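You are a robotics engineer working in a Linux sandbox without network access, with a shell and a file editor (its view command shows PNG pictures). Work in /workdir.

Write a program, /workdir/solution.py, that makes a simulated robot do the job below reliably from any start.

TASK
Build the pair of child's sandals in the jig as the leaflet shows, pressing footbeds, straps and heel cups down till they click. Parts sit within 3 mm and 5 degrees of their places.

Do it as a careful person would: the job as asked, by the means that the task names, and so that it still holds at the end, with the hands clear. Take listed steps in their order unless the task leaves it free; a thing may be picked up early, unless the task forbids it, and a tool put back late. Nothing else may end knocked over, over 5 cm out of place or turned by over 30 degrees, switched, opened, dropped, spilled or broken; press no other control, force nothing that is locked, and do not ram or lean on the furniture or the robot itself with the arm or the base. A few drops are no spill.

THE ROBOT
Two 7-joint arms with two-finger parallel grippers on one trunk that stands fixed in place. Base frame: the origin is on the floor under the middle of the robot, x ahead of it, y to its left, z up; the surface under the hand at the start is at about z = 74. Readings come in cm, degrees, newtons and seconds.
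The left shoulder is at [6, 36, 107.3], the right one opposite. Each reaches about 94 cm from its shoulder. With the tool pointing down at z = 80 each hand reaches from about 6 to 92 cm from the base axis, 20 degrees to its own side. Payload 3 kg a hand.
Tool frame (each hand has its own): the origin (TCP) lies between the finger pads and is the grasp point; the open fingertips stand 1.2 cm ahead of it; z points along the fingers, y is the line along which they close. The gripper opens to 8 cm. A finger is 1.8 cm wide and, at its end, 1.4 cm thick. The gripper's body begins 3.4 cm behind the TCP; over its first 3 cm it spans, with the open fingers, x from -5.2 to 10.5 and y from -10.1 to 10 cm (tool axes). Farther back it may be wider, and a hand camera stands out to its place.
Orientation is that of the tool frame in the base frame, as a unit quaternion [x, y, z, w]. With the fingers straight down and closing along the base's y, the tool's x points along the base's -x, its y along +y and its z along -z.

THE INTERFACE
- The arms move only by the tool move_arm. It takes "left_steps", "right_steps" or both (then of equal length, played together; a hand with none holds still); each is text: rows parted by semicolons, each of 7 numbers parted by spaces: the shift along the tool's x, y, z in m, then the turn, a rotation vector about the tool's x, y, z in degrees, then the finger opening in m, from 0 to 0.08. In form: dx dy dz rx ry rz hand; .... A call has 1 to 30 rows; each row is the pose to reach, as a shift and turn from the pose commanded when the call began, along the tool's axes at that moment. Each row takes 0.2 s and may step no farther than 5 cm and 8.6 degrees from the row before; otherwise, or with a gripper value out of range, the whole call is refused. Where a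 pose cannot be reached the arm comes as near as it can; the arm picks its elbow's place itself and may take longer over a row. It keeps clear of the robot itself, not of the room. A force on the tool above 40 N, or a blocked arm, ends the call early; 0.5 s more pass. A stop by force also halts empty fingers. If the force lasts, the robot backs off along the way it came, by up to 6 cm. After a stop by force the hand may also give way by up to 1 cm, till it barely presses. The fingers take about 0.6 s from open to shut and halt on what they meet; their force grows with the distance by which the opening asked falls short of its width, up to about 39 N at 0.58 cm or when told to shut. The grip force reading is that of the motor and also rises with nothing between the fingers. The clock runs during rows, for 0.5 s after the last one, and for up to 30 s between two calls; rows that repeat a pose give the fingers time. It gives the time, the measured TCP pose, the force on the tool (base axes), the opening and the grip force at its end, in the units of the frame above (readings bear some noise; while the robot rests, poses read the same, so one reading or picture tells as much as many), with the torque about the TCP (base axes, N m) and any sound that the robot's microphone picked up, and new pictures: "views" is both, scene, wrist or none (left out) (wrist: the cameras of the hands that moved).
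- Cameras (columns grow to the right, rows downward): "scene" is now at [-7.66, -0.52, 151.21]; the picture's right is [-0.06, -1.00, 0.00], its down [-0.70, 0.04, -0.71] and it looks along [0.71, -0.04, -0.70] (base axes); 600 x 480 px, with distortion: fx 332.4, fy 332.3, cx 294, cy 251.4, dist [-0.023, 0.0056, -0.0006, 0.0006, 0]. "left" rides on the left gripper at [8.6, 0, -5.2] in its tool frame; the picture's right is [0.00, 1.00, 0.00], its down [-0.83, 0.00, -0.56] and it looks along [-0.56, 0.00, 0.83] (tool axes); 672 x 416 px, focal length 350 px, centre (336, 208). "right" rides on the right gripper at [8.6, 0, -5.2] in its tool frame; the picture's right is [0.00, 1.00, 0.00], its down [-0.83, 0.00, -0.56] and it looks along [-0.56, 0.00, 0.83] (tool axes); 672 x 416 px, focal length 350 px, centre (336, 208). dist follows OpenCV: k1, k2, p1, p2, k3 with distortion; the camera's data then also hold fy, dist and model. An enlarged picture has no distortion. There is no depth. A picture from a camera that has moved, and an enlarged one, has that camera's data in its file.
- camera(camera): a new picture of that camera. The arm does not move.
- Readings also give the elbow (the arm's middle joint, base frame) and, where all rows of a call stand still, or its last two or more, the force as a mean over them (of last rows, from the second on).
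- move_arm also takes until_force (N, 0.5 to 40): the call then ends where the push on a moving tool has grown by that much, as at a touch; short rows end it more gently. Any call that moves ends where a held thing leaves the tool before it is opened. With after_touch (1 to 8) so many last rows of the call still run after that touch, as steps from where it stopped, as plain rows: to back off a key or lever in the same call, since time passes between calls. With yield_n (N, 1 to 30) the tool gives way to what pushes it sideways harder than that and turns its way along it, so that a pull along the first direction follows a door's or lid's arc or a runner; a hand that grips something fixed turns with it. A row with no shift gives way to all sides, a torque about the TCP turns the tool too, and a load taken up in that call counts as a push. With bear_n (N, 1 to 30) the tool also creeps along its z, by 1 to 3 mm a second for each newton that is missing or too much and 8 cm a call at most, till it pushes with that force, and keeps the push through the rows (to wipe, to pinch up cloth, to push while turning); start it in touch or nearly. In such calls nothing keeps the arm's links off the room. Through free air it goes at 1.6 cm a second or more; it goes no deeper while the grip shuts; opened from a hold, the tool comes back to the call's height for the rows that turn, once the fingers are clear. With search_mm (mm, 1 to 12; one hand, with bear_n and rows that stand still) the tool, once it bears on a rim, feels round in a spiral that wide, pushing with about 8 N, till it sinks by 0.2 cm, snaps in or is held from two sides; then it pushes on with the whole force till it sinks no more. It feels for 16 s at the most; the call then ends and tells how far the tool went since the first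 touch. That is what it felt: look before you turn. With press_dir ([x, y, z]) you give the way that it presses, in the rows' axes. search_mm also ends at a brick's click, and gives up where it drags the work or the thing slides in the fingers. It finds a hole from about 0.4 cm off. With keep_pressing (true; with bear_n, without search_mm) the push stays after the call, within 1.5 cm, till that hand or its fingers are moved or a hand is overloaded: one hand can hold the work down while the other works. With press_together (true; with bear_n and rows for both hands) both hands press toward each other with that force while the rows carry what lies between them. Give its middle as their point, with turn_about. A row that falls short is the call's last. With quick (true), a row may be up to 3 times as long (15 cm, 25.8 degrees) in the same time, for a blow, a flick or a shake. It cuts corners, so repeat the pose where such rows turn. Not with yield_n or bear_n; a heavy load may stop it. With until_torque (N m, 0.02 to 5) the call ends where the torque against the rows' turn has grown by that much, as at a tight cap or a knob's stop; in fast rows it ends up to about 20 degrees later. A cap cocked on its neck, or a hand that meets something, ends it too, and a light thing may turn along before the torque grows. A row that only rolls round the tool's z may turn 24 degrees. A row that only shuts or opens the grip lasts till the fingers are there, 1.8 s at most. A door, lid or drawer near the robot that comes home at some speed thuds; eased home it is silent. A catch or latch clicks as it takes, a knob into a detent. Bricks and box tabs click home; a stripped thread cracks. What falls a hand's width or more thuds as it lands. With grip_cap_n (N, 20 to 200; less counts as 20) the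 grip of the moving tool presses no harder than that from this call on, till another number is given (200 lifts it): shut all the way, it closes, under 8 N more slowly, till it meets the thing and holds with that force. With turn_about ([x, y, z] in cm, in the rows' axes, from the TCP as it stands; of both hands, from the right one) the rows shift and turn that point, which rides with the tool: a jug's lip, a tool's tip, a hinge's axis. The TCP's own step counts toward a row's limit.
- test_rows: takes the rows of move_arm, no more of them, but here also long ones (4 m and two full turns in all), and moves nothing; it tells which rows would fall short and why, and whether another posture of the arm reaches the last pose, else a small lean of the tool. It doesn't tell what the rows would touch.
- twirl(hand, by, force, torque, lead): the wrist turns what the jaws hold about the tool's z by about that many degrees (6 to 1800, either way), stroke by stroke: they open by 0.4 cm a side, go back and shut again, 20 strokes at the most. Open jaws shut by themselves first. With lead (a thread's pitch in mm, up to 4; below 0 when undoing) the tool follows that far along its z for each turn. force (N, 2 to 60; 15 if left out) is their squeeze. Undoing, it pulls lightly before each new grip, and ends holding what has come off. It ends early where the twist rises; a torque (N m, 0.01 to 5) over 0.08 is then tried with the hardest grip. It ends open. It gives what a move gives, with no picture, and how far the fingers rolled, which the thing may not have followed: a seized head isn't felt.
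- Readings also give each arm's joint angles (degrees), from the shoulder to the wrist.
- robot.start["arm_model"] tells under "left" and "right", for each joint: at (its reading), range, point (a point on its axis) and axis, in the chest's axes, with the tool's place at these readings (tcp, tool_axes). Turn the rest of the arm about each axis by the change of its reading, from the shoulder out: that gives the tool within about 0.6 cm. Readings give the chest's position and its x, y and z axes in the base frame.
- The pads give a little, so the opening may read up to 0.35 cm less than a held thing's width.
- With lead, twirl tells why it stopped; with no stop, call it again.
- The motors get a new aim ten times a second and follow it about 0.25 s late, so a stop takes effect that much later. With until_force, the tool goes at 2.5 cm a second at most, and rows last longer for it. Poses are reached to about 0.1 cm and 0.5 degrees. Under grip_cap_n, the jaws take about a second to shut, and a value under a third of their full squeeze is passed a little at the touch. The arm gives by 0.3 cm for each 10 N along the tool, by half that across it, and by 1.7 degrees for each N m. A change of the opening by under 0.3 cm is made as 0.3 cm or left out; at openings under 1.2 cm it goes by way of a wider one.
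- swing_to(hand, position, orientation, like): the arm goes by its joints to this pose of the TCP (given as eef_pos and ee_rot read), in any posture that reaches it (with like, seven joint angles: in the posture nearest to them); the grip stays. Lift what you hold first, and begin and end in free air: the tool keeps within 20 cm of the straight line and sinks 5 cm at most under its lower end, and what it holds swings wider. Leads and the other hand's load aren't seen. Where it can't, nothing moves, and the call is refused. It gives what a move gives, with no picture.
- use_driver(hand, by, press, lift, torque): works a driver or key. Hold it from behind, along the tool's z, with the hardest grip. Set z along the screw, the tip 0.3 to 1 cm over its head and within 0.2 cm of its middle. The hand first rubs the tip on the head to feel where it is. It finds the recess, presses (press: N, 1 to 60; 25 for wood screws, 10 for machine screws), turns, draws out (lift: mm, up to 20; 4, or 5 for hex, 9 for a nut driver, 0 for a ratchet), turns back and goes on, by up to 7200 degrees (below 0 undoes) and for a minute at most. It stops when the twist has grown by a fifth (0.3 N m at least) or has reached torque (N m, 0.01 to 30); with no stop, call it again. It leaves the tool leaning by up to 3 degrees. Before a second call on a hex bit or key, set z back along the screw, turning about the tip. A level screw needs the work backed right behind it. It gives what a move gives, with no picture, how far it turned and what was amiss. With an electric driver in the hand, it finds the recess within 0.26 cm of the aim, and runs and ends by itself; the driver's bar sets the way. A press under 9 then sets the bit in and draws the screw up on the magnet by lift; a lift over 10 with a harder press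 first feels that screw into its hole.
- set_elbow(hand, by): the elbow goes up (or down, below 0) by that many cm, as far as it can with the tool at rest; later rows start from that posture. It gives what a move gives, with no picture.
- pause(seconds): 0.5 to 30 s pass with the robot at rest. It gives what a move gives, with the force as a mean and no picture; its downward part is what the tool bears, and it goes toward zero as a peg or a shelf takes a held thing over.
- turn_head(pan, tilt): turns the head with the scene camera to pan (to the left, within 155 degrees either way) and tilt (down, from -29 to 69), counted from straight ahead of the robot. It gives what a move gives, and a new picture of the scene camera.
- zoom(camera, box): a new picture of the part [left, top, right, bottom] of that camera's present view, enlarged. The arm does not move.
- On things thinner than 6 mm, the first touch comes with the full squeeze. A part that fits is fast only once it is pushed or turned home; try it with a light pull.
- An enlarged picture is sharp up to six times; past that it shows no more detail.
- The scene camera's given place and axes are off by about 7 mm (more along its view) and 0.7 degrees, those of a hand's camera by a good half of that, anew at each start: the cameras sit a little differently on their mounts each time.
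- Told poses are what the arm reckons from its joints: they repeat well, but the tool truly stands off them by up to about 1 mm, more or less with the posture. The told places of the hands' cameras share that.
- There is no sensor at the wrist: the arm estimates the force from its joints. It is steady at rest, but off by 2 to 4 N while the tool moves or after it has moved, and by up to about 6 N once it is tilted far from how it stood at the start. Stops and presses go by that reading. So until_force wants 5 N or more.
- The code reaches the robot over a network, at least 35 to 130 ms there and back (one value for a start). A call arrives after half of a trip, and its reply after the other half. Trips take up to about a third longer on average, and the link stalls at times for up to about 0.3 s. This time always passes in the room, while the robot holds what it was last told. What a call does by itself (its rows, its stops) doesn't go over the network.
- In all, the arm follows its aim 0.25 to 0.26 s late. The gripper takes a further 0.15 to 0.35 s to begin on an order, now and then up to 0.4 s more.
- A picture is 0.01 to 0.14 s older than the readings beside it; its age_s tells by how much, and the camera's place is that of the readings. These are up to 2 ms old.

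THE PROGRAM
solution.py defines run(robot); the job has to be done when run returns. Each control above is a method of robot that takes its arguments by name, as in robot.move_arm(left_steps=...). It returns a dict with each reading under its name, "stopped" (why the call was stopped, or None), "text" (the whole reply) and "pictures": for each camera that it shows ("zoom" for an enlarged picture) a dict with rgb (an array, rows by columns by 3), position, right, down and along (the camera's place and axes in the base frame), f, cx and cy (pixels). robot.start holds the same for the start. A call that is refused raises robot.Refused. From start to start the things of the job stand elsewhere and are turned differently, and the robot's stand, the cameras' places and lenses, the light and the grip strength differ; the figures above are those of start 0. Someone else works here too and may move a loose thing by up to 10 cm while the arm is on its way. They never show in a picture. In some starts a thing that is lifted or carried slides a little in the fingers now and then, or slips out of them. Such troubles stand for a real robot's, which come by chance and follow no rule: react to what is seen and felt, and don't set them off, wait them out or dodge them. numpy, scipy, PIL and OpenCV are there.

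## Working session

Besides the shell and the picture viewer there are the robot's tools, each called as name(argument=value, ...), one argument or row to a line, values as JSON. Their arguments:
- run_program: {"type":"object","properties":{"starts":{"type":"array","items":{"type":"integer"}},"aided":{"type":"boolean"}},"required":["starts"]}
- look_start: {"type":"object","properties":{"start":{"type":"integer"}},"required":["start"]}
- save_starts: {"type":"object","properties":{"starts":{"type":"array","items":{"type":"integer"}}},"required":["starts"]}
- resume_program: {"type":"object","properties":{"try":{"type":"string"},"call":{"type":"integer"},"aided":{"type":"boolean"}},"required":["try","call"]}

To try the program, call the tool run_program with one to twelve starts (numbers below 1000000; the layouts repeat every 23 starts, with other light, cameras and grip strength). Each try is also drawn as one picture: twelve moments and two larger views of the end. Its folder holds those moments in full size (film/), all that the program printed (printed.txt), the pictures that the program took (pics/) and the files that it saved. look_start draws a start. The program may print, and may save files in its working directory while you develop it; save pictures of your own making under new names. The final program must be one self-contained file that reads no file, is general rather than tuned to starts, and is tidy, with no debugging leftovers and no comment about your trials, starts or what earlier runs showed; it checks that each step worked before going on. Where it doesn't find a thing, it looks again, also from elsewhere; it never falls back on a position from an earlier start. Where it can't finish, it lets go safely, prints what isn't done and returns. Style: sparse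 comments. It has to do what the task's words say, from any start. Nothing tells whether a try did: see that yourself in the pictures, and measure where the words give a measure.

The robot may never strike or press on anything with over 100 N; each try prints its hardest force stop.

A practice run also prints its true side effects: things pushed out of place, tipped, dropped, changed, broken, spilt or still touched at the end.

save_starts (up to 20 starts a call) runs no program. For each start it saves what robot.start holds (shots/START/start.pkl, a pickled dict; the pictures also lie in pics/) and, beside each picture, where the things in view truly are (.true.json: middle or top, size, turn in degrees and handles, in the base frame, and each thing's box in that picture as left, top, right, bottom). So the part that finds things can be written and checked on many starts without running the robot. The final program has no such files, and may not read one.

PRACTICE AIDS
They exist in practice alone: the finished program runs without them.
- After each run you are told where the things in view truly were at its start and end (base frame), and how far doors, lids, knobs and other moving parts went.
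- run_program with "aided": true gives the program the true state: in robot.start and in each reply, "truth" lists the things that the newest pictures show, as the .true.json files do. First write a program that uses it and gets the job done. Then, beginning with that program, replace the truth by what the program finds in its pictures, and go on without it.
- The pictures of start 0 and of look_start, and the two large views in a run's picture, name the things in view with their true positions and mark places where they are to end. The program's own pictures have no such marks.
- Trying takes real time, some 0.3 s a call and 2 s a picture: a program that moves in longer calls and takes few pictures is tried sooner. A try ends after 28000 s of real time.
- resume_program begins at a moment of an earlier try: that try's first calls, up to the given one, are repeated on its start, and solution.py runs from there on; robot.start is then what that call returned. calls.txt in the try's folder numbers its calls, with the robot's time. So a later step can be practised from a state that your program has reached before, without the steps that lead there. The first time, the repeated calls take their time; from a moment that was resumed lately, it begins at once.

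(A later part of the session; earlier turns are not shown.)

```bash
cd /workdir && sed -n 420,830p dev/core.py
```

```text
        total = sum(weights.values())
        weights["white"] *= rgb[..., 1] > 70
        return {name: weight / total for name, weight in weights.items()}

    def mask(self, colour):
        if not self.classes:
            self.classes.update(self.likeness(cv2.GaussianBlur(self.rgb, (0, 0), 0.9)))
        return np.uint8((self.classes[colour] > 0.5) & (self.blind == 0))

    def blobs(self, shape, z):
        """Patches of the shape's colour over the table, largest first, with their places at that height."""
        _, labels, stats, middles = cv2.connectedComponentsWithStats(
            cv2.morphologyEx(self.mask(shape.colour), cv2.MORPH_CLOSE, np.ones((3, 3))))
        for label in np.argsort(-stats[1:, 4])[:6] + 1:
            spot = self.ground(middles[label], z)
            area = (self.scale(spot) * shape.radius) ** 2
            if 0.12 * area < stats[label, 4] < 9 * area and 45 < spot[0] < 105 and -70 < spot[1] < 60:
                blob = np.uint8(labels == label)
                ring = (grown(blob, min(15, self.scale(spot))) > blob) & (self.blind == 0)
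                if sum(self.mask(colour)[ring].sum() for colour in ("table", "wood", "yellow")) > 0.3 * ring.sum():
                    yield blob, spot

    def edges(self, shape, pose, spacing):
        """Points on the shape's visible edges, with their outward normals in the picture and their kind."""
        canvas = np.zeros(2 * np.array(self.rgb.shape[:2]), np.uint8)
        loops = [(face, FACE) for face in shape.faces] + [(line, LINE) for line in shape.lines]
        for piece in shape.pieces:
            uv = self.project(apply(pose, piece))
            loops.append((piece[cv2.convexHull(uv.astype(np.float32), returnPoints=False)[:, 0]], OUTLINE))
            fill(canvas, 2 * uv + 0.5)
        rows = [np.zeros((0, 6))]
        for loop, kind in loops:
            uv = self.project(apply(pose, loop))
            run = np.roll(uv, -1, 0) - uv
            length = norm(run, axis=1) + 1e-9
            marks = np.r_[0, np.cumsum(length)]
            at = np.arange(spacing / 2, marks[-1], max(spacing, marks[-1] / 600))
            i = np.searchsorted(marks, at) - 1
            part = ((at - marks[i]) / length[i])[:, None]
            normal = run[i, ::-1] / length[i, None] * ([1, -1] if kind == OUTLINE else [-1, 1])
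            points = loop[i] + (np.roll(loop, -1, 0)[i] - loop[i]) * part
            rows.append(np.c_[points, normal, np.full(len(i), kind)])
        points, normal, kind = np.split(np.vstack(rows), [3, 5], axis=1)
        uv, kind = self.project(apply(pose, points)), kind[:, 0]
        keep = (lookup(self.blind, uv + 3 * normal, 1) == 0) & (lookup(self.blind, uv - 3 * normal, 1) == 0)
        for out in 1.2, 3.5:
            keep &= (kind != OUTLINE) | (lookup(canvas, 2 * (uv + out * normal) + 0.5) == 0)
        return points[keep], normal[keep], kind[keep]

    def search(self, shape, uv, normal, kind, reach, scale):
        """How far along each normal the edge lies in the picture, and whether there is one."""
        step = 0.5 if reach < 8 else 1.0
        count = int(reach / step) + 1
        offsets = np.arange(-count - 8, count + 9) * step
        spots = (uv[:, None] + normal[:, None] * offsets[:, None]).astype(np.float32)
        side = (normal[:, None, ::-1] * [1, -1]).astype(np.float32)
        strip = sum(cv2.remap(self.rgb, spots + k * side, None, cv2.INTER_LINEAR,
                              borderMode=cv2.BORDER_REPLICATE) for k in (-1, 0, 1)) / 3
        slope = gaussian_filter1d(strip, 0.8 / step, axis=1, order=1) / step
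        like = gaussian_filter1d(self.likeness(strip)[shape.colour], 0.7 / step, axis=1)
        span = int(2 / step)
        # Gloss hides the colour, so very near its expected place any edge counts.
        gate = np.clip(np.roll(like, span, 1) - np.roll(like, -span, 1), 0.27 * (reach < 0.1 * scale), 1)
        score = gate * np.sqrt(norm(slope, axis=2) + (reach > 6) * 3) / 0.6
        if shape.faces:
            top = (kind == FACE) | (shape.colour == "white")
            score[top] = -(slope @ np.float32(CONTRAST[shape.colour]))[top] / 1.5
        if shape.lines:
            ridge = gaussian_filter1d(np.log(strip[..., 0] + 10), 1 / step, axis=1, order=2) / step ** 2
            score[kind == LINE] = ridge[kind == LINE] / 0.02
        score, offsets = score[:, 8:-8], offsets[8:-8]
        best = (score * (1 - 0.3 * abs(offsets) / offsets[-1]))[:, 1:-1].argmax(1) + 1
        before, peak, after = (score[np.arange(len(best)), best + k] for k in (-1, 0, 1))
        shift = 0.5 * (before - after) / np.minimum(before - 2 * peak + after, -1e-6)
        return offsets[best] + step * np.clip(shift, -1.5, 1.5), (peak > 1) & (abs(shift) < 2)

    def measure(self, shape, poses, reach, stage):
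        """One row for each edge point of the first pose, in units of the picture's noise.

        A row holds the point's slopes toward the other poses, its offset to the edge in the
        picture, whether that was found, the offset that counts as a hit and its length of edge.
        """
        scale = self.scale(apply(poses[0], shape.middle))
        spacing, window = np.clip(0.1 * scale, 1.5, 5), 2.5 * max(1, reach * scale / 2.5) ** stage
        points, normal, kind = self.edges(shape, poses[0], spacing)
        if not len(points):
            return np.zeros((0, len(poses) + 3))
        uv = self.project(apply(poses[0], points))
        offset, found = self.search(shape, uv, normal, kind, window, scale)
        found &= (kind != FACE) | (window < max(2.6, 0.3 * scale))
        slopes = [((self.project(apply(pose, points)) - uv) * normal).sum(1) / 1e-3 for pose in poses[1:]]
        noise = max(0.4, 0.012 * scale)
        self._uv = uv  #DBG
        return np.c_[np.transpose([*slopes, offset]) / noise, found,
                     np.tile([max(0.7, 0.035 * scale) / noise, spacing / scale], (len(uv), 1))]

    def match(self, shape, blob, z, turns):
        """Poses with the middle at that height, best those whose silhouette covers the blob and little else."""
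        rows, cols = np.nonzero(blob)
        spot = self.ground(np.array([cols.mean(), rows.mean()]), z)
        scale = self.scale(spot)
        shrink = min(1, 32 / (shape.radius * scale))
        half = int(1.4 * shape.radius * scale * shrink) + 4
        votes = cv2.resize(np.float32(blob * 2.0 - 1) * (self.blind == 0), None, fx=shrink, fy=shrink,
                           interpolation=cv2.INTER_AREA)
        votes = np.pad(votes, half)
        left, top = int(cols.min() * shrink), int(rows.min() * shrink)
        votes = votes[top:int(rows.max() * shrink) + 2 * half + 2, left:int(cols.max() * shrink) + 2 * half + 2]
        cuts = np.cumsum([len(piece) for piece in shape.pieces])[:-1]

        def attempt(spot, turn):
            pose = frame(*spot) @ turn @ frame(*-shape.middle)
            uv = (self.project(apply(pose, np.vstack(shape.pieces))) - self.project(spot)) * shrink + half
            inside = np.zeros((2 * half + 1, 2 * half + 1), np.uint8)
            for corners in np.split(uv, cuts):
                fill(inside, corners)
            kernel = np.float32(2 * inside) - grown(inside, 3)
            _, score, _, at = cv2.minMaxLoc(cv2.matchTemplate(votes, kernel / abs(kernel).sum(), cv2.TM_CCORR))
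            there = self.ground((np.add(at, (left, top)) + 0.5) / shrink - 0.5, z)
            return score, frame(*there - spot) @ pose, there, turn

        rough = sorted((attempt(spot, turn) for turn in turns), key=lambda tried: -tried[0])
        return sorted((attempt(*tried[2:])[:2] for tried in rough[:8]), key=lambda tried: -tried[0])

    def framed(self, thing):
        return lookup(np.ones_like(self.blind), self.project(thing.points)).mean()

    def shows(self, thing):
        """The share of the thing's silhouette that has its colour; None where much is out of sight."""
        inside = self.cover([apply(thing.pose, piece) for piece in thing.shape.pieces]) > 0
        free = inside & (self.blind == 0)
        if self.framed(thing) < 0.7 or free.sum() <= 0.7 * inside.sum():
            return None
        return self.mask(thing.shape.colour)[free].mean()

    def detect(self, shapes, floor):
        """All things of these shapes, which look alike, that stand upright on the floor."""
        shape, things = shapes[0], []
        turns = [frame(yaw=yaw) for yaw in np.arange(0, 360 / len(shape.turns), 7.5 if shape.flat else 15)]
        for blob, _ in self.blobs(shape, floor + shape.middle[2]):
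            size = blob.sum()
            for _ in range(2):
                score, pose = self.match(shape, blob, floor + shape.middle[2], turns)[0]
                if score < 0.3:
                    break
                fits = [Thing(s, *fit([self], s, pose, (1, 1, 0.15, 0.2, 0.2, 15), 0.8)[:2]) for s in shapes]
                thing = max(fits, key=lambda t: t.quality)
                thing.pose = upright(thing.pose, floor)
                if thing.quality > (0.65 if shape.flat else 0.5) and self.framed(thing) > (0.5 if shape.flat else 0.75):
                    things.append(thing)
                blob[self.cover(thing.solid, 3) > 0] = 0
                if blob.sum() < 0.3 * size:
                    break
        return things


def fit(shots, shape, pose, spread, reach, pivot=None, squeeze=(1.0, 1e-4)):
    """Moves the shape onto its edges in the pictures, which may lie as far off as the reach.

    spread is the leeway of its six freedoms in the pivot's axes; squeeze is its scale along
    the pivot's y, with the leeway of that.
    """
    pivot = pose if pivot is None else pivot
    state, prior = np.zeros(7), np.diag(np.array([*spread, squeeze[1]], float) ** -2)

    def drawn(state):
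        return pivot @ twist(state[:6]) @ np.diag([1, squeeze[0] + state[6], 1, 1]) @ inv(pivot) @ pose

    for stage in np.linspace(1, 0, 5):
        poses = [drawn(state + step) for step in np.vstack([np.zeros(7), 1e-3 * np.eye(7)])]
        parts = [shot.measure(shape, poses, max(reach, 0.25) if len(shots) > 1 else reach,
                              max(stage, 0.3 * (len(shots) > 1))) for shot in shots]
        rows = np.vstack(parts)
        slopes, (offset, found, hit, length) = rows[:, :7], rows[:, 7:].T
        if len(rows) < 25 or found.sum() < 15:
            return Fit(pose, 0.0, 0.0, prior, squeeze[0])
        change = np.zeros(7)
        for _ in range(8):
            miss = slopes @ change - offset
            noise = max(1, 1.5 * np.median(abs(miss[found > 0])))
            weight = found / (noise ** 2 + miss ** 2) * min(1, 120 / found.sum())
            information = slopes.T @ (slopes * weight[:, None]) + prior
            change -= np.linalg.solve(information, slopes.T @ (weight * miss) + prior @ (state + change))
        state = state + change
    good = found * (abs(miss) < hit * len(shots))
    overlays(shots, shape, parts, good)  #DBG
    return Fit(pivot @ twist(state[:6]) @ inv(pivot) @ pose, good.mean(), good @ length, information,
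               squeeze[0] + state[6])


def refit(shots, shape, pose, first, shifts, spread, pivot, squeeze):
    """The first fit, unless one that begins at these shifts in the pivot's axes is clearly better."""
    best, mark = first, 1.15 * first.support
    for shift in shifts:
        if best.quality > 0.87:
            break
        found = fit(shots, shape, pivot @ shift @ inv(pivot) @ pose, spread, 0.45, pivot @ shift, squeeze)
        distance, angle = apart(pivot, found.pose @ inv(pose) @ pivot)
        merit = found.support * (1 - 0.08 * distance - 0.003 * angle)
        if distance < 2.5 and merit > mark and found.quality > first.quality + 0.15:
            best, mark = found, merit
    return best


def crossing(shots, blobs):
    """The point nearest to the lines of sight to the middles of the blobs."""
    rays = [shot.ray(np.mean(np.nonzero(blob), axis=1)[::-1]) for shot, blob in zip(shots, blobs)]
    across = [np.eye(3) - np.outer(ray, ray) / (ray @ ray) for ray in rays]
    return np.linalg.lstsq(sum(across), sum(a @ shot.camera[:3, 3] for a, shot in zip(across, shots)), rcond=None)[0]


# ---------------------------------------------------------------- free space

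class Relief:
    """Height map of the table with the things on it."""
    CELL, CORNER, SIZE = 0.2, np.array([30.0, -75.0]), (750, 500)

    def __init__(self, floor, things):
        heights = np.full(self.SIZE, floor, np.float32)
        for piece in sorted((piece for thing in things for piece in thing.solid), key=lambda p: p[:, 2].max()):
            fill(heights, self.cells(piece), float(piece[:, 2].max()))
        self.maps = {0: heights}

    def cells(self, points):
        return (points[:, :2] - self.CORNER) / self.CELL

    def gap(self, points, margin):
        """How far the points stay above everything within the margin around them."""
        if margin not in self.maps:
            self.maps[margin] = grown(self.maps[0], margin / self.CELL)
        return (points[:, 2] - lookup(self.maps[margin], self.cells(points))).min()


# ---------------------------------------------------------------- moving

class Arm:
    def __init__(self, robot, side):
        self.robot, self.side, self.name = robot, side, FEET[side]
        self.shoulder = np.array(robot.start["chest position"]) + robot.start["arm_model"][self.name]["point"][0]
        self.mount = np.eye(4)
        self.cast = colour_cast(robot.start["pictures"][self.name]["rgb"])
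        self.read(robot.start)
        self.aim, self.moves, self.opening = self.pose, 1, min(self.width, 8.0)
        self.clicks = 0
        self.held = None

    def call(self, control, **arguments):
        reply = getattr(self.robot, control)(**arguments)
        self.clicks += any(sound in str(reply.get("heard")) for sound in ("snap", "click"))
        if self.name + "_eef_pos" in reply:
            self.read(reply)
        return reply

    def read(self, reply):
        self.pose = frame(*reply[self.name + "_eef_pos"])
        self.pose[:3, :3] = Rotation.from_quat(reply[self.name + "_ee_rot"]).as_matrix()
        self.force = np.array(reply[self.name + "_force"])
        self.width = reply[self.name + "_width"]
        self.joints = reply[self.name + "_joint angles"]

    def roll(self, tool):
        """The spin that the wrist needs, counted from the plane of the arm."""
        out = tool[:2, 3] - self.shoulder[:2]
        bearing = np.degrees(np.arctan2(out[1], out[0]))
        return wrap(self.side * (lean_and_spin(tool)[1] - bearing), -45), bearing

    def stretch(self, tool):
        """The least distance from the shoulder to the wrist."""
        out = tool[:3, 3] - 20.7 * tool[:3, 2] - self.shoulder
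        along = out @ tool[:3, 2]
        return np.hypot(along, np.sqrt(out @ out - along ** 2) - 8.8)

    def strain(self, tool):
        stretch = self.stretch(tool)
        if stretch > 71.2:
            return np.inf
        roll = self.roll(tool)[0]
        if not -207 < roll < 115:
            return np.inf
        return (max(0, stretch - 68) ** 2 + (max(0, -185 - roll, roll - 90) / 8) ** 2 + abs(roll + 60) / 200
                + max(0, 34 - stretch) ** 2)

    def within_reach(self, tool):
        while self.stretch(tool) > 69.5:
            back = self.shoulder - tool[:3, 3]
            tool = frame(*back / norm(back)) @ tool
        return tool

    def line(self, start, goal, step=3.0):
        """Eased poses from start to goal, spinning the way that the wrist allows."""
        ends = []
        for tool in start, goal:
            roll, bearing = self.roll(tool)
            ends.append(np.r_[tool[:3, 3], lean_and_spin(tool)[0], self.side * roll + bearing])
        change = ends[1] - ends[0]
        count = int(max(norm(change[:3]) / step, (norm(change[3:6]) + abs(change[6])) / 5.4)) + 1
        shares = np.arange(1, count + 1) / count
        return [twist(at[:6]) @ frame(yaw=at[6]) @ DOWN
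                for at in ends[0] + np.outer(shares ** 2 * (3 - 2 * shares), change)]

    def play(self, poses, **options):
        """Runs through the poses; returns why it stopped short, if it did."""
        while poses:
            rows = []
            for pose in poses[:30]:
                row = untwist(inv(self.aim) @ pose)
                if norm(row[3:]) > 165:
                    break
                rows.append([*row[:3] / 100, *row[3:], self.opening / 100])
            text = "; ".join(" ".join("%.5f" % value for value in row) for row in rows)
            reply = self.call("move_arm", **{self.name + "_steps": text}, **options)
            if reply["stopped"]:
                self.aim, self.moves = self.pose, 0
                return reply["stopped"]
            self.aim, poses = poses[len(rows) - 1], poses[len(rows):]
        return None

    def settle(self):
        """In free air, lets the readings mend what is known of the commanded pose."""
        self.moves += 1
        miss = untwist(inv(self.aim) @ self.pose)
        if norm(miss[:3]) < 0.6 and norm(miss[3:]) < 2.5:
            self.aim = self.aim @ twist(miss * max(0.15, 1 / self.moves))

    def move(self, *goals, opening=None, step=3.0):
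        self.opening = self.opening if opening is None else min(opening, 8.0)
        poses = [self.aim]
        for goal in goals:
            poses += self.line(poses[-1], goal, step)
        stopped = self.play(poses[1:] + poses[-1:])
        if stopped:
            raise Trouble("the %s hand was stopped: %s" % (self.name, stopped))
        distance, angle = apart(self.pose, goals[-1])
        if distance > 0.6 or angle > 2.5:
            dbg("short", pp(self.pose), pp(goals[-1]))  #DBG
            self.aim, self.moves = self.pose, 0
            raise Trouble("the %s hand fell short" % self.name)
        self.settle()

    def feel(self, goal, force, step=0.25):
        """Goes toward the goal till it is there or meets that force; tells whether it met it."""
        return bool(self.play(self.line(self.aim, goal, step) + [goal], until_force=force))

    def bear(self, poses, force, **options):
        """Runs through the poses while it presses straight down."""
        self.play(poses, bear_n=force, press_dir=(-self.aim[2, :3]).tolist(), **options)
        self.aim, self.moves = self.pose, 0

    def push_home(self, goal):
        """Presses down, harder each time, till something clicks."""
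        clicks = self.clicks
        for force in 18, 27, 34:
            if self.clicks == clicks:
                self.feel(raised(goal, -2.6), force, 0.12)
                dbg("  pressed", force, self.pose[:3, 3] - goal[:3, 3], self.force)  #DBG

    def raise_elbow(self):
        if abs(self.joints[2]) > 25:
            try:
                self.call("set_elbow", hand=self.name, by=20)
            except self.robot.Refused:
                pass

    def grip(self, opening, force=20):
        self.opening = min(opening, 8.0)
        for _ in range(3):
            if not self.play([self.aim] * 3, grip_cap_n=force):
                break

    def holding(self):
        return self.held is not None and self.width > 0.3 * self.held.width

    def steady(self):
        """Waits till the foam between the fingers has stopped giving."""
        for _ in range(6):
            width = self.width
            self.play([self.aim] * 2)
            if abs(self.width - width) < 0.04:
                break

    def look(self, points=None):
        """A picture, enlarged round the points if there are any."""
        if points is not None:
            seen = apply(inv(self.pose @ CAMERA @ self.mount), points)
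            uv = np.clip([336, 208] + 350 * seen[:, :2] / np.maximum(seen[:, 2:], 1), 0, [672, 416])
            low, high = np.maximum(uv.min(0) - 14, 0), np.minimum(uv.max(0) + 14, [672, 416])
            if (high - low).min() > 40 and ((high - low) / [672, 416]).max() < 0.9:
                reply = self.call("zoom", camera=self.name, box=[int(edge) for edge in (*low, *high)])
                return Shot(reply["pictures"]["zoom"], self)
        return Shot(self.call("camera", camera=self.name)["pictures"][self.name], self)


def padded(points, by):
    """The points, shifted by that much to all four sides."""
    return (points[:, None] + block((-by, by), (-by, by), (0,))).reshape(-1, 3)


# ---------------------------------------------------------------- the job

Plan = namedtuple("Plan", "cost arm grip width opening source goal")
NO_PLAN = Plan(np.inf, *[None] * 6)
# The hand, its place and its yaw for each look over the table.
LOOKOUTS = ((1, 60, 25, 0), (-1, 60, -32, 0), (-1, 58, -4, 0), (1, 52, 36, 0), (-1, 52, -42, 0),
            (1, 68, 28, -35), (-1, 68, -32, 35), (1, 48, 5, 0))
SLIDES = [twist([x, 0, z, 0, turn, 0]) for turn in (0, 8, -8) for x, z in ((0, 0), (0, 0.6), (0.6, 0), (-0.6, 0))]
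TUMBLES = [frame(yaw=yaw) @ twist([0, 0, 0, roll, 0, 0]) @ pitch(angle)
           for yaw, roll, angle in product(range(0, 360, 20), (0, 45, 90), range(0, 360, 30))]


class Job:
    def __init__(self, robot):
```

```bash
cd /workdir && sed -n 830,1210p dev/core.py
```

```text
    def __init__(self, robot):
        self.arms = [Arm(robot, side) for side in FEET]
        self.troubles = (Trouble, robot.Refused)
        self.floor, self.room = 74.0, (-62, 56)
        self.jig = self.leaflet = self.field = None
        self.loose, self.placed, self.shunned = [], {}, []
        self.waiting, self.swapped = {}, Counter()

    # ---- getting about

    def relief(self, without=None, extra=()):
        things = [self.jig, self.leaflet, *self.loose, *self.placed.values(), *extra]
        return Relief(self.floor, [thing for thing in things if thing and thing is not without])

    def use(self, arm):
        for other in self.arms:
            if other is not arm:
                self.park(other)
        arm.raise_elbow()

    def park(self, arm):
        rest = tool_pose((60, 39 * arm.side, self.floor + 22))
        if norm(arm.pose[:3, 3] - rest[:3, 3]) > 2:
            spin = arm.roll(arm.pose)[0] < -110
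            self.travel(arm, rest @ frame(yaw=160 * arm.side * spin))

    def travel(self, arm, goal, opening=None):
        """Up, across and down, by a detour toward the robot where the direct way would go high."""
        relief = self.relief()
        points = np.vstack([finger_points(max(arm.width, opening or 0), 0), BODY])
        if arm.held:
            points = np.vstack([points, arm.held.points[::5]])
        start, routes = arm.aim, []
        for back, inward in (0, 0), (8, 0), (16, 0), (0, 1), (8, 1), (16, 1):
            stops = [start, goal]
            if back or inward:
                stops[1:1] = [frame(-min(back, max(0, end[0, 3] - 52)), inward * (np.clip(end[1, 3], -42, 38) - end[1, 3]))
                              @ end for end in stops]
            way = [start] + [pose for a, b in zip(stops, stops[1:]) for pose in arm.line(a, b, 2)]
            swept = np.array([apply(pose, points) for pose in way])
            gaps = np.array([relief.gap(at, 1.5) for at in swept])
            cost = 0.4 * back + inward + 20 * max(0, swept[..., 1].max() - self.room[1], self.room[0] - swept[..., 1].min())
            if gaps.min() < 1.2:
                cruise = max(pose[2, 3] + 1.8 - gap for pose, gap in zip(way, gaps))
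                cost += max(0, cruise - min(start[2, 3], goal[2, 3]))
                stops = [start] + [raised(stop, max(0, cruise - stop[2, 3])) for stop in stops] + [goal]
            routes.append((cost, stops[1:]))
            if cost < 3:
                break
        arm.move(*min(routes, key=lambda route: route[0])[1], opening=opening, step=1.8 if arm.held else 3.2)

    def viewpoint(self, arm, target, distance, yaw, tilt, spin):
        """A tool pose whose camera looks at the target, as nearly as there is room and reach."""
        tool = tool_pose((0, 0, 0), yaw, tilt, spin)
        tool = arm.within_reach(frame(*target - apply(tool @ CAMERA, np.array([0, -0.08, 1]) * distance)) @ tool)
        ys, relief = apply(tool, HAND)[:, 1], self.relief()
        tool = frame(y=min(0, self.room[1] - 2 - ys.max()) + max(0, self.room[0] + 2 - ys.min())) @ tool
        while relief.gap(apply(tool, HAND), 1.5) < 2:
            tool = frame(-0.5, 0, 1) @ tool
        return tool

    def view_from(self, arm, *view):
        self.travel(arm, self.viewpoint(arm, *view), 8)

    # ---- finding things

    def overview(self, side, x, y, yaw):
        arm = self.arms[side < 0]
        self.use(arm)
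        self.travel(arm, arm.within_reach(tool_pose((x, y, self.floor + 26), yaw, 3)), 8)
        return arm.look()

    def find_jig(self):
        for lookout in (-1, 56, -5, 0), (1, 56, 10, 0), *LOOKOUTS:
            shot = self.overview(*lookout)
            for blob, _ in shot.blobs(JIG, self.floor + BOARD):
                turns = [frame(yaw=yaw) for yaw in range(-40, 41, 4)]
                _, pose = shot.match(JIG, blob, self.floor + BOARD / 2, turns)[0]
                found = fit([shot], JIG, pose, (1, 1, 0.5, 0.5, 0.5, 5), 1.0)
                if found.quality > 0.6:
                    self.jig = Thing(JIG, upright(found.pose, self.floor + BOARD))
                    self.room = (min(self.room[0], found.pose[1, 3] - 61), max(self.room[1], found.pose[1, 3] + 60))
                    dbg("jig", pp(found.pose), found.quality)  #DBG
                    return self.find_leaflet([shot])
        raise Trouble("the jig was not found")

    def find_leaflet(self, shots):
        """By the straight foot of the white card behind the jig."""
        plane = self.jig.pose @ frame(z=-BOARD)
        xs, ys = np.arange(7, 32, 0.25), np.arange(-48, 48, 0.25)
        foot = np.zeros((10, 184), np.float32)
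        foot[5:, 8:-8] = 1
        masks = [np.float32(shot.mask("white") * 2.0 - 1) * (shot.blind == 0) for shot in shots]
        best = (200, plane @ frame(11.5))
        for yaw in range(-25, 26):
            grid = apply(plane @ frame(yaw=yaw), block(xs, ys, (0,)))
            votes = sum(lookup(mask, shot.project(grid)) for mask, shot in zip(masks, shots))
            votes = np.float32(np.sign(votes)).reshape(len(xs), len(ys))
            score = cv2.matchTemplate(votes, foot, cv2.TM_CCORR)
            score -= cv2.matchTemplate(np.float32(votes > 0), 1 - foot, cv2.TM_CCORR)
            _, top, _, (col, row) = cv2.minMaxLoc(score)
            if top > best[0]:
                best = (top, plane @ frame(yaw=yaw) @ frame(xs[row] + 1.1, ys[col] + 22.9))
        dbg("leaflet", best[0], pp(best[1]), apply(best[1], np.array([9.65, 0, 0])))  #DBG
        self.leaflet = Thing(LEAFLET, best[1])

    def calibrate(self, arm):
        """Finds how the camera sits on its mount, from views of the jig all round; returns the table's height."""
        self.use(arm)
        views = []
        for tilt, spin, distance, aside in ((10, 0, 29, 13), (10, 0, 29, -11), (0, 0, 20, 0), (12, 90, 24, 0),
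                                            (12, 180, 21, 4), (28, 180, 26, -5)):
            try:
                self.view_from(arm, self.jig.pose[:3, 3] + [0, aside * arm.side, 0], distance,
                               heading(self.jig.pose), tilt, -arm.side * spin)
            except self.troubles:
                continue
            shot = arm.look(self.jig.points)
            found = fit([shot], JIG, self.jig.pose, (2, 2, 2, 2, 2, 3), 1.2)
            found = fit([shot], JIG, found.pose, (2, 2, 2, 2, 2, 3), 0.3)
            if found.quality < 0.85: dbg("  view", pp(found.pose), found.quality)  #DBG
            if found.quality > 0.55:
                doubt = inv(found.information)[:6, :6] + np.diag([0.03] * 3 + [0.04] * 3) ** 2
                views.append((shot.told, shot.view @ found.pose, np.linalg.cholesky(inv(doubt)).T))
        if len(views) < 3:
            raise Trouble("the %s camera did not see the jig well" % arm.name)

        def misses(x):
            seen = [weight @ untwist(inv(frame(*x[6:])) @ told @ twist(x[:6]) @ jig) for told, jig, weight in views]
            return np.r_[np.concatenate(seen), x[:6] / 0.4, (x[8] - self.floor - BOARD) / 0.15]

        start = np.r_[np.zeros(6), self.jig.pose[:3, 3], heading(self.jig.pose)]
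        x = least_squares(misses, start, loss="soft_l1", f_scale=2).x
        arm.mount, self.jig.pose = twist(x[:6]), frame(*x[6:])
        dbg("calibrated", arm.name, len(views), x, np.std(misses(x)))  #DBG
        return x[8] - BOARD

    def open_sides(self, index):
        return [side for side in FEET if (index, side) not in self.placed]

    def wanted(self, index):
        return list(dict.fromkeys(STEPS[index].shapes[side] for side in self.open_sides(index)))

    def lying(self, index):
        return [thing for thing in self.loose if thing.shape in KINDS[index]]

    def missing(self, index):
        shapes = Counter(STEPS[index].shapes[side] for side in self.open_sides(index))
        return list(shapes - Counter(thing.shape for thing in self.loose))

    def fallen(self, thing):
        return slant(thing.pose) > 0.5 or abs(thing.pose[2, 3] - self.floor) > 0.05

    def apart_from(self, shot, shape, things):
        """The picture without the leaflet and without those of the things that look like the shape."""
        return shot.without([self.leaflet, *[thing for thing in things if thing.shape.colour == shape.colour]])

    def observe(self, shot):
        """Brings the list of loose parts up to date; returns those that this picture shows."""
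        seen = []
        for index in range(len(STEPS)):
            shapes, old, keep = self.wanted(index), self.lying(index), []
            if not shapes:
                continue
            view = self.apart_from(shot, shapes[0], self.placed.values())
            fresh = view.detect(shapes, self.floor)
            for thing in old:
                if self.fallen(thing) and fit([view], thing.shape, thing.pose, [0.15] * 3 + [1.5] * 3, 0.3).quality > 0.45:
                    fresh = [thing] + [other for other in fresh if norm(other.middle - thing.middle) > 2.5]
            for thing in sorted(fresh, key=lambda t: -t.quality) + old:
                twin = next((other for other in keep if norm(thing.middle - other.middle) < 2), None)
                if twin is None:
                    others = [other for other in [*self.loose, *self.placed.values()] if other not in old]
                    share = 1 if thing in fresh else view.without(others).shows(thing)
                    if share is None or share > 0.4:
                        keep.append(thing)
                elif twin.shape is not thing.shape and twin.quality < min(0.8, thing.quality):
                    keep[keep.index(twin)] = thing
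            keep = keep[:len(self.open_sides(index)) + 1]
            self.loose = [thing for thing in self.loose if thing not in old] + keep
            seen += [thing for thing in keep if thing in fresh]
        return seen

    def examine(self, index, spot):
        """Looks from three sides for a part that lies anyhow near the spot."""
        shapes, shots, blobs = self.wanted(index), [], []
        shape, known = shapes[0], [*self.placed.values(), *self.loose]
        arm = min(self.arms, key=lambda hand: norm(spot - hand.shoulder))
        self.use(arm)
        bearing = 0.6 * arm.roll(frame(*spot) @ DOWN)[1]
        for yaw, tilt, spin in (0, 22, 180), (45 * arm.side, 8, 0), (-45 * arm.side, 8, 0):
            try:
                self.view_from(arm, spot, 15 + 1.3 * shape.radius, bearing + yaw, tilt, spin)
            except self.troubles:
                continue
            region = spot + block(*[(-shape.radius - 2.5, shape.radius + 2.5)] * 2, (-2, 2))
            shot = self.apart_from(arm.look(region), shape, known)
            blob = shot.mask(shape.colour) & shot.cover([region])
            patches = [patch for patch, at in shot.blobs(shape, spot[2]) if norm(at - spot) < shape.radius + 4]
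            if patches:
                shots.append(shot)
                blobs.append(patches[0] | blob & grown(patches[0], shot.scale(spot)))
                middle = np.mean(np.nonzero(blobs[-1]), axis=1)[::-1]
                spot = crossing(shots, blobs) if len(shots) > 1 else shot.ground(middle, spot[2])
                spot[2] = np.clip(spot[2], self.floor + 0.5, self.floor + 7)
        turns = [frame(yaw=yaw) for yaw in range(0, 360, 6)] if shape.flat else TUMBLES
        found = []
        for shot, blob in zip(shots, blobs) if len(shots) > 1 else ():
            for (_, pose), kind in product(shot.match(shape, blob, spot[2], turns)[:2 if shape.flat else 8], shapes):
                for spread, reach in ((1, 1, 1, 15, 15, 15), 0.9), ((0.5, 0.5, 0.5, 8, 8, 8), 0.45):
                    result = fit(shots, kind, pose, spread, reach, pose @ frame(*kind.middle))
                    pose = result.pose
                if apply(pose, kind.points)[:, 2].min() > self.floor - 0.5:
                    found.append((result.support * result.quality, Thing(kind, pose, result.quality)))
        _, thing = max(found, key=lambda pair: pair[0], default=(0, None))
        dbg("EXAMINED", shape.name, spot, len(shots), *((thing.shape.name, pp(thing.pose), thing.quality) if thing else ()), _n[0])  #DBG
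        if thing:  #DBG
            for shot in shots: shot.__dict__.pop("_im", None); shot._root.__dict__.pop("_im", None)  #DBG
            fit(shots, thing.shape, thing.pose, [0.01] * 6, 0.2)  #DBG
        if thing and thing.quality > 0.4:
            if slant(thing.pose) < (1.2 if shape.flat else 6) and abs(thing.pose[2, 3] - self.floor) < 0.3:
                thing.pose = upright(thing.pose, self.floor)
            self.loose.append(thing)

    def survey(self, index):
        """Looks over the table, from more and more places, till the parts of this step are found."""
        for thing in self.lying(index):
            if thing.quality == 0:
                self.loose.remove(thing)
                self.examine(index, thing.middle)
        tried = []
        for lookout in LOOKOUTS:
            if not self.missing(index):
                break
            shot = self.overview(*lookout)
            self.observe(shot)
            for shape in self.missing(index)[:1]:
                rest = self.apart_from(shot, shape, [*self.placed.values(), *self.loose])
                spots = [spot for _, spot in rest.blobs(shape, self.floor + 1.5) if abs(spot[1] - self.jig.pose[1, 3]) < 54]
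                for spot in [spot for spot in spots if all(norm(spot - other) > 3 for other in tried)][:1]:
                    tried.append(spot)
                    self.examine(index, spot)

    # ---- planning

    def seat(self, index, side):
        step = STEPS[index]
        if step.base is None:
            return self.jig.pose @ frame(0, side * SPACING)
        return self.placed[step.base, side].pose @ step.seat

    def home(self, index, side):
        """The seat as it is with the sandal in the very middle of its place."""
        step = STEPS[index]
        return self.seat(index, side) if step.base is None else self.home(step.base, side) @ step.seat

    def stance(self, arm, relief, poses, grip, width, opening):
        """The cheapest of these poses of a part to hold it at, and its cost."""
        best, tools = (np.inf, None), np.array(poses) @ grip
        leans = lean_cost(-tools[:, 2, 2])
        for i in np.argsort(leans):
            if leans[i] >= best[0]:
                break
            cost = leans[i] + arm.strain(tools[i])
            if cost < best[0]:
                tips, body = apply(tools[i], finger_points(opening, width)), apply(tools[i], BODY)
                room = min(self.room[1] - body[:, 1].max(), body[:, 1].min() - self.room[0])
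                if room > 0 and relief.gap(tips, 0.2) > 0.1 and relief.gap(body, 0.6) > 0.4:
                    cost += 3 * (relief.gap(tips, 0.6) < 0.1) + 3 * (relief.gap(body, 1.6) < 0.9) + max(0, 4 - room)
                    cost += sum(4 for other, bad in self.shunned if other is arm and np.dot(apart(tools[i], bad), (1, 0.2)) < 1.9)
                    best = min(best, (cost, poses[i]), key=lambda pair: pair[0])
        return best

    def plan(self, thing, goals, relief, firmly=False):
        """The cheapest hand and grip that take the part to one of the goals."""
        best = NO_PLAN
        sources, goals = (np.array([pose @ turn for pose in poses for turn in thing.shape.turns])
                          for poses in ([thing.pose], goals))
        costs, holds, widths, firm = GRIPS[thing.shape]
        costs = np.where(firm | (not firmly), costs, np.inf)
        least = costs + sum(lean_cost(-holds[:, :3, 2] @ poses[:, 2, :3].T).min(1) for poses in (sources, goals))
        for i in np.argsort(least):
            for arm, play in product(self.arms, (1.4, 0.6)):
                cost = costs[i] + 3 * (play < 1)
                if least[i] + 3 * (play < 1) < best.cost:
                    first, start = self.stance(arm, relief, sources, holds[i], widths[i], widths[i] + play)
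                    if cost + first < best.cost:
                        second, end = self.stance(arm, relief, goals, holds[i], widths[i], widths[i] + 0.6)
                        if cost + first + second < best.cost:
                            best = Plan(cost + first + second, arm, holds[i], widths[i], widths[i] + play, start, end)
            if least[i] >= best.cost:
                break
        return best

    def stopovers(self, shape, relief):
        """Free places among the parts' first places, best those that both hands reach."""
        spots = []
        for x, y in product(np.arange(54, 82, 2.0), np.arange(-40, 41, 2.0)):
            pose = frame(x, y, self.floor, heading(self.jig.pose))
            if cv2.pointPolygonTest(self.field, (x, y), True) > shape.radius / 2 - 2:
                if relief.gap(apply(pose, level(shape.points[::3, :2], 0)), 2.4) > -0.1:
                    spots.append((max(arm.stretch(raised(pose, 2) @ DOWN) for arm in self.arms), x, y, pose))
        chosen = []
        for _, _, _, pose in sorted(spots, key=lambda spot: spot[:3]):
            if len(chosen) < 8 and all(apart(pose, other)[0] > 4.5 for other in chosen):
                chosen.append(pose)
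        return chosen

    def route(self, index, side, thing, relief):
        """The cheapest way to the seat: its cost, its first leg and whether that leg is the only one."""
        goal = self.seat(index, side)
        direct = self.plan(thing, [goal], relief, True)
        best = (direct.cost, direct, True)
        for spot in self.stopovers(thing.shape, relief) if direct.cost > 16 else ():
            first = self.plan(thing, [spot], relief)
            if first.cost + 10 < best[0]:
                cost = first.cost + 10 + self.plan(Thing(thing.shape, spot), [goal], relief, True).cost
                if cost < best[0]:
                    best = (cost, first, False)
        return best

    def righting(self, thing):
        """A move to a free place that leaves the part as near to upright as a hand can turn it."""
        relief = self.relief(thing)
        spots = self.stopovers(thing.shape, relief)
        for left in 0, 5, 10, 20, 35, 70, 90, 110:
            if spots and (left == 0 or left < slant(thing.pose) - 20):
                poses = [spot @ frame(yaw=yaw) @ pitch(angle)
                         for spot, yaw, angle in product(spots[::2], range(0, 360, 90), {left, -left})]
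                plan = self.plan(thing, [raised(pose, self.floor + 0.3 - apply(pose, thing.shape.points)[:, 2].min())
                                         for pose in poses], relief)
                if plan.arm:
                    return plan
        return NO_PLAN

    def pairs(self, index):
        """Which part may go to which foot. At first the left one gets the left strap and the near cup."""
        sides, things = self.open_sides(index), self.lying(index)
        if STEPS[index].depth == TAB and len(sides) == len(things) == 2:
            place, side = self.waiting.get(index, ((75, 500, 0) if things[0].shape in STRAPS else (-500, 0, 0), 1))
            return list(zip((side, -side), sorted(things, key=lambda thing: norm(thing.middle - place))))
        return [(side, thing) for side in sides for thing in things if thing.shape is STEPS[index].shapes[side]]

    def choose(self, index):
        """The foot and the part to do next: one that has fallen, else so that its mate is not hemmed in."""
        pairs = self.pairs(index)
        if not pairs:
            raise Trouble("no %s was found" % self.wanted(index)[0].name)
        ways = []
        for side, thing in [pair for pair in pairs if self.fallen(pair[1])] or pairs:
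            cost, plan, direct = self.route(index, side, thing, self.relief(thing))
            if cost < min([way[0] for way in ways], default=np.inf):
                seated = [Thing(thing.shape, self.seat(index, side))]
                cost += min([self.route(index, -side, other, self.relief(other, seated))[0] for foot, other in pairs
                             if foot != side and other is not thing and not self.fallen(other)] + [100])
            ways.append((cost, side, thing, plan, direct))
        _, side, thing, plan, direct = min(ways, key=lambda way: way[0])
        for foot, other in pairs:
            if foot != side and other is not thing:
                self.waiting[index] = (other.middle, foot)
        return (side, thing, plan, direct) if plan.arm else (side, thing, self.righting(thing), False)

    # ---- handling

    def pick(self, thing, plan):
        arm, shape, fallen = plan.arm, thing.shape, self.fallen(thing)

        def grasp_at(pose):
            pose = min((pose @ turn for turn in shape.turns), key=lambda turned: apart(turned, plan.source)[1])
            if shape is PAD:
                pose = frame(*pose[:3, 3] - plan.source[:3, 3]) @ plan.source
            return pose @ plan.grip

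        self.use(arm)
        self.travel(arm, raised(grasp_at(thing.pose), 10), 8)
        seen = [t for t in self.observe(arm.look()) if t.shape is shape and norm(t.middle - thing.middle) < 1.5]
        if not seen and thing not in self.loose:
            raise Trouble("the %s is not where it was" % shape.name)
        thing, hover = (seen or [thing])[0], max(3, np.ptp(thing.points[:, 2]))
        thing.quality = 0
        relief, grasp = self.relief(thing), grasp_at(thing.pose)
```

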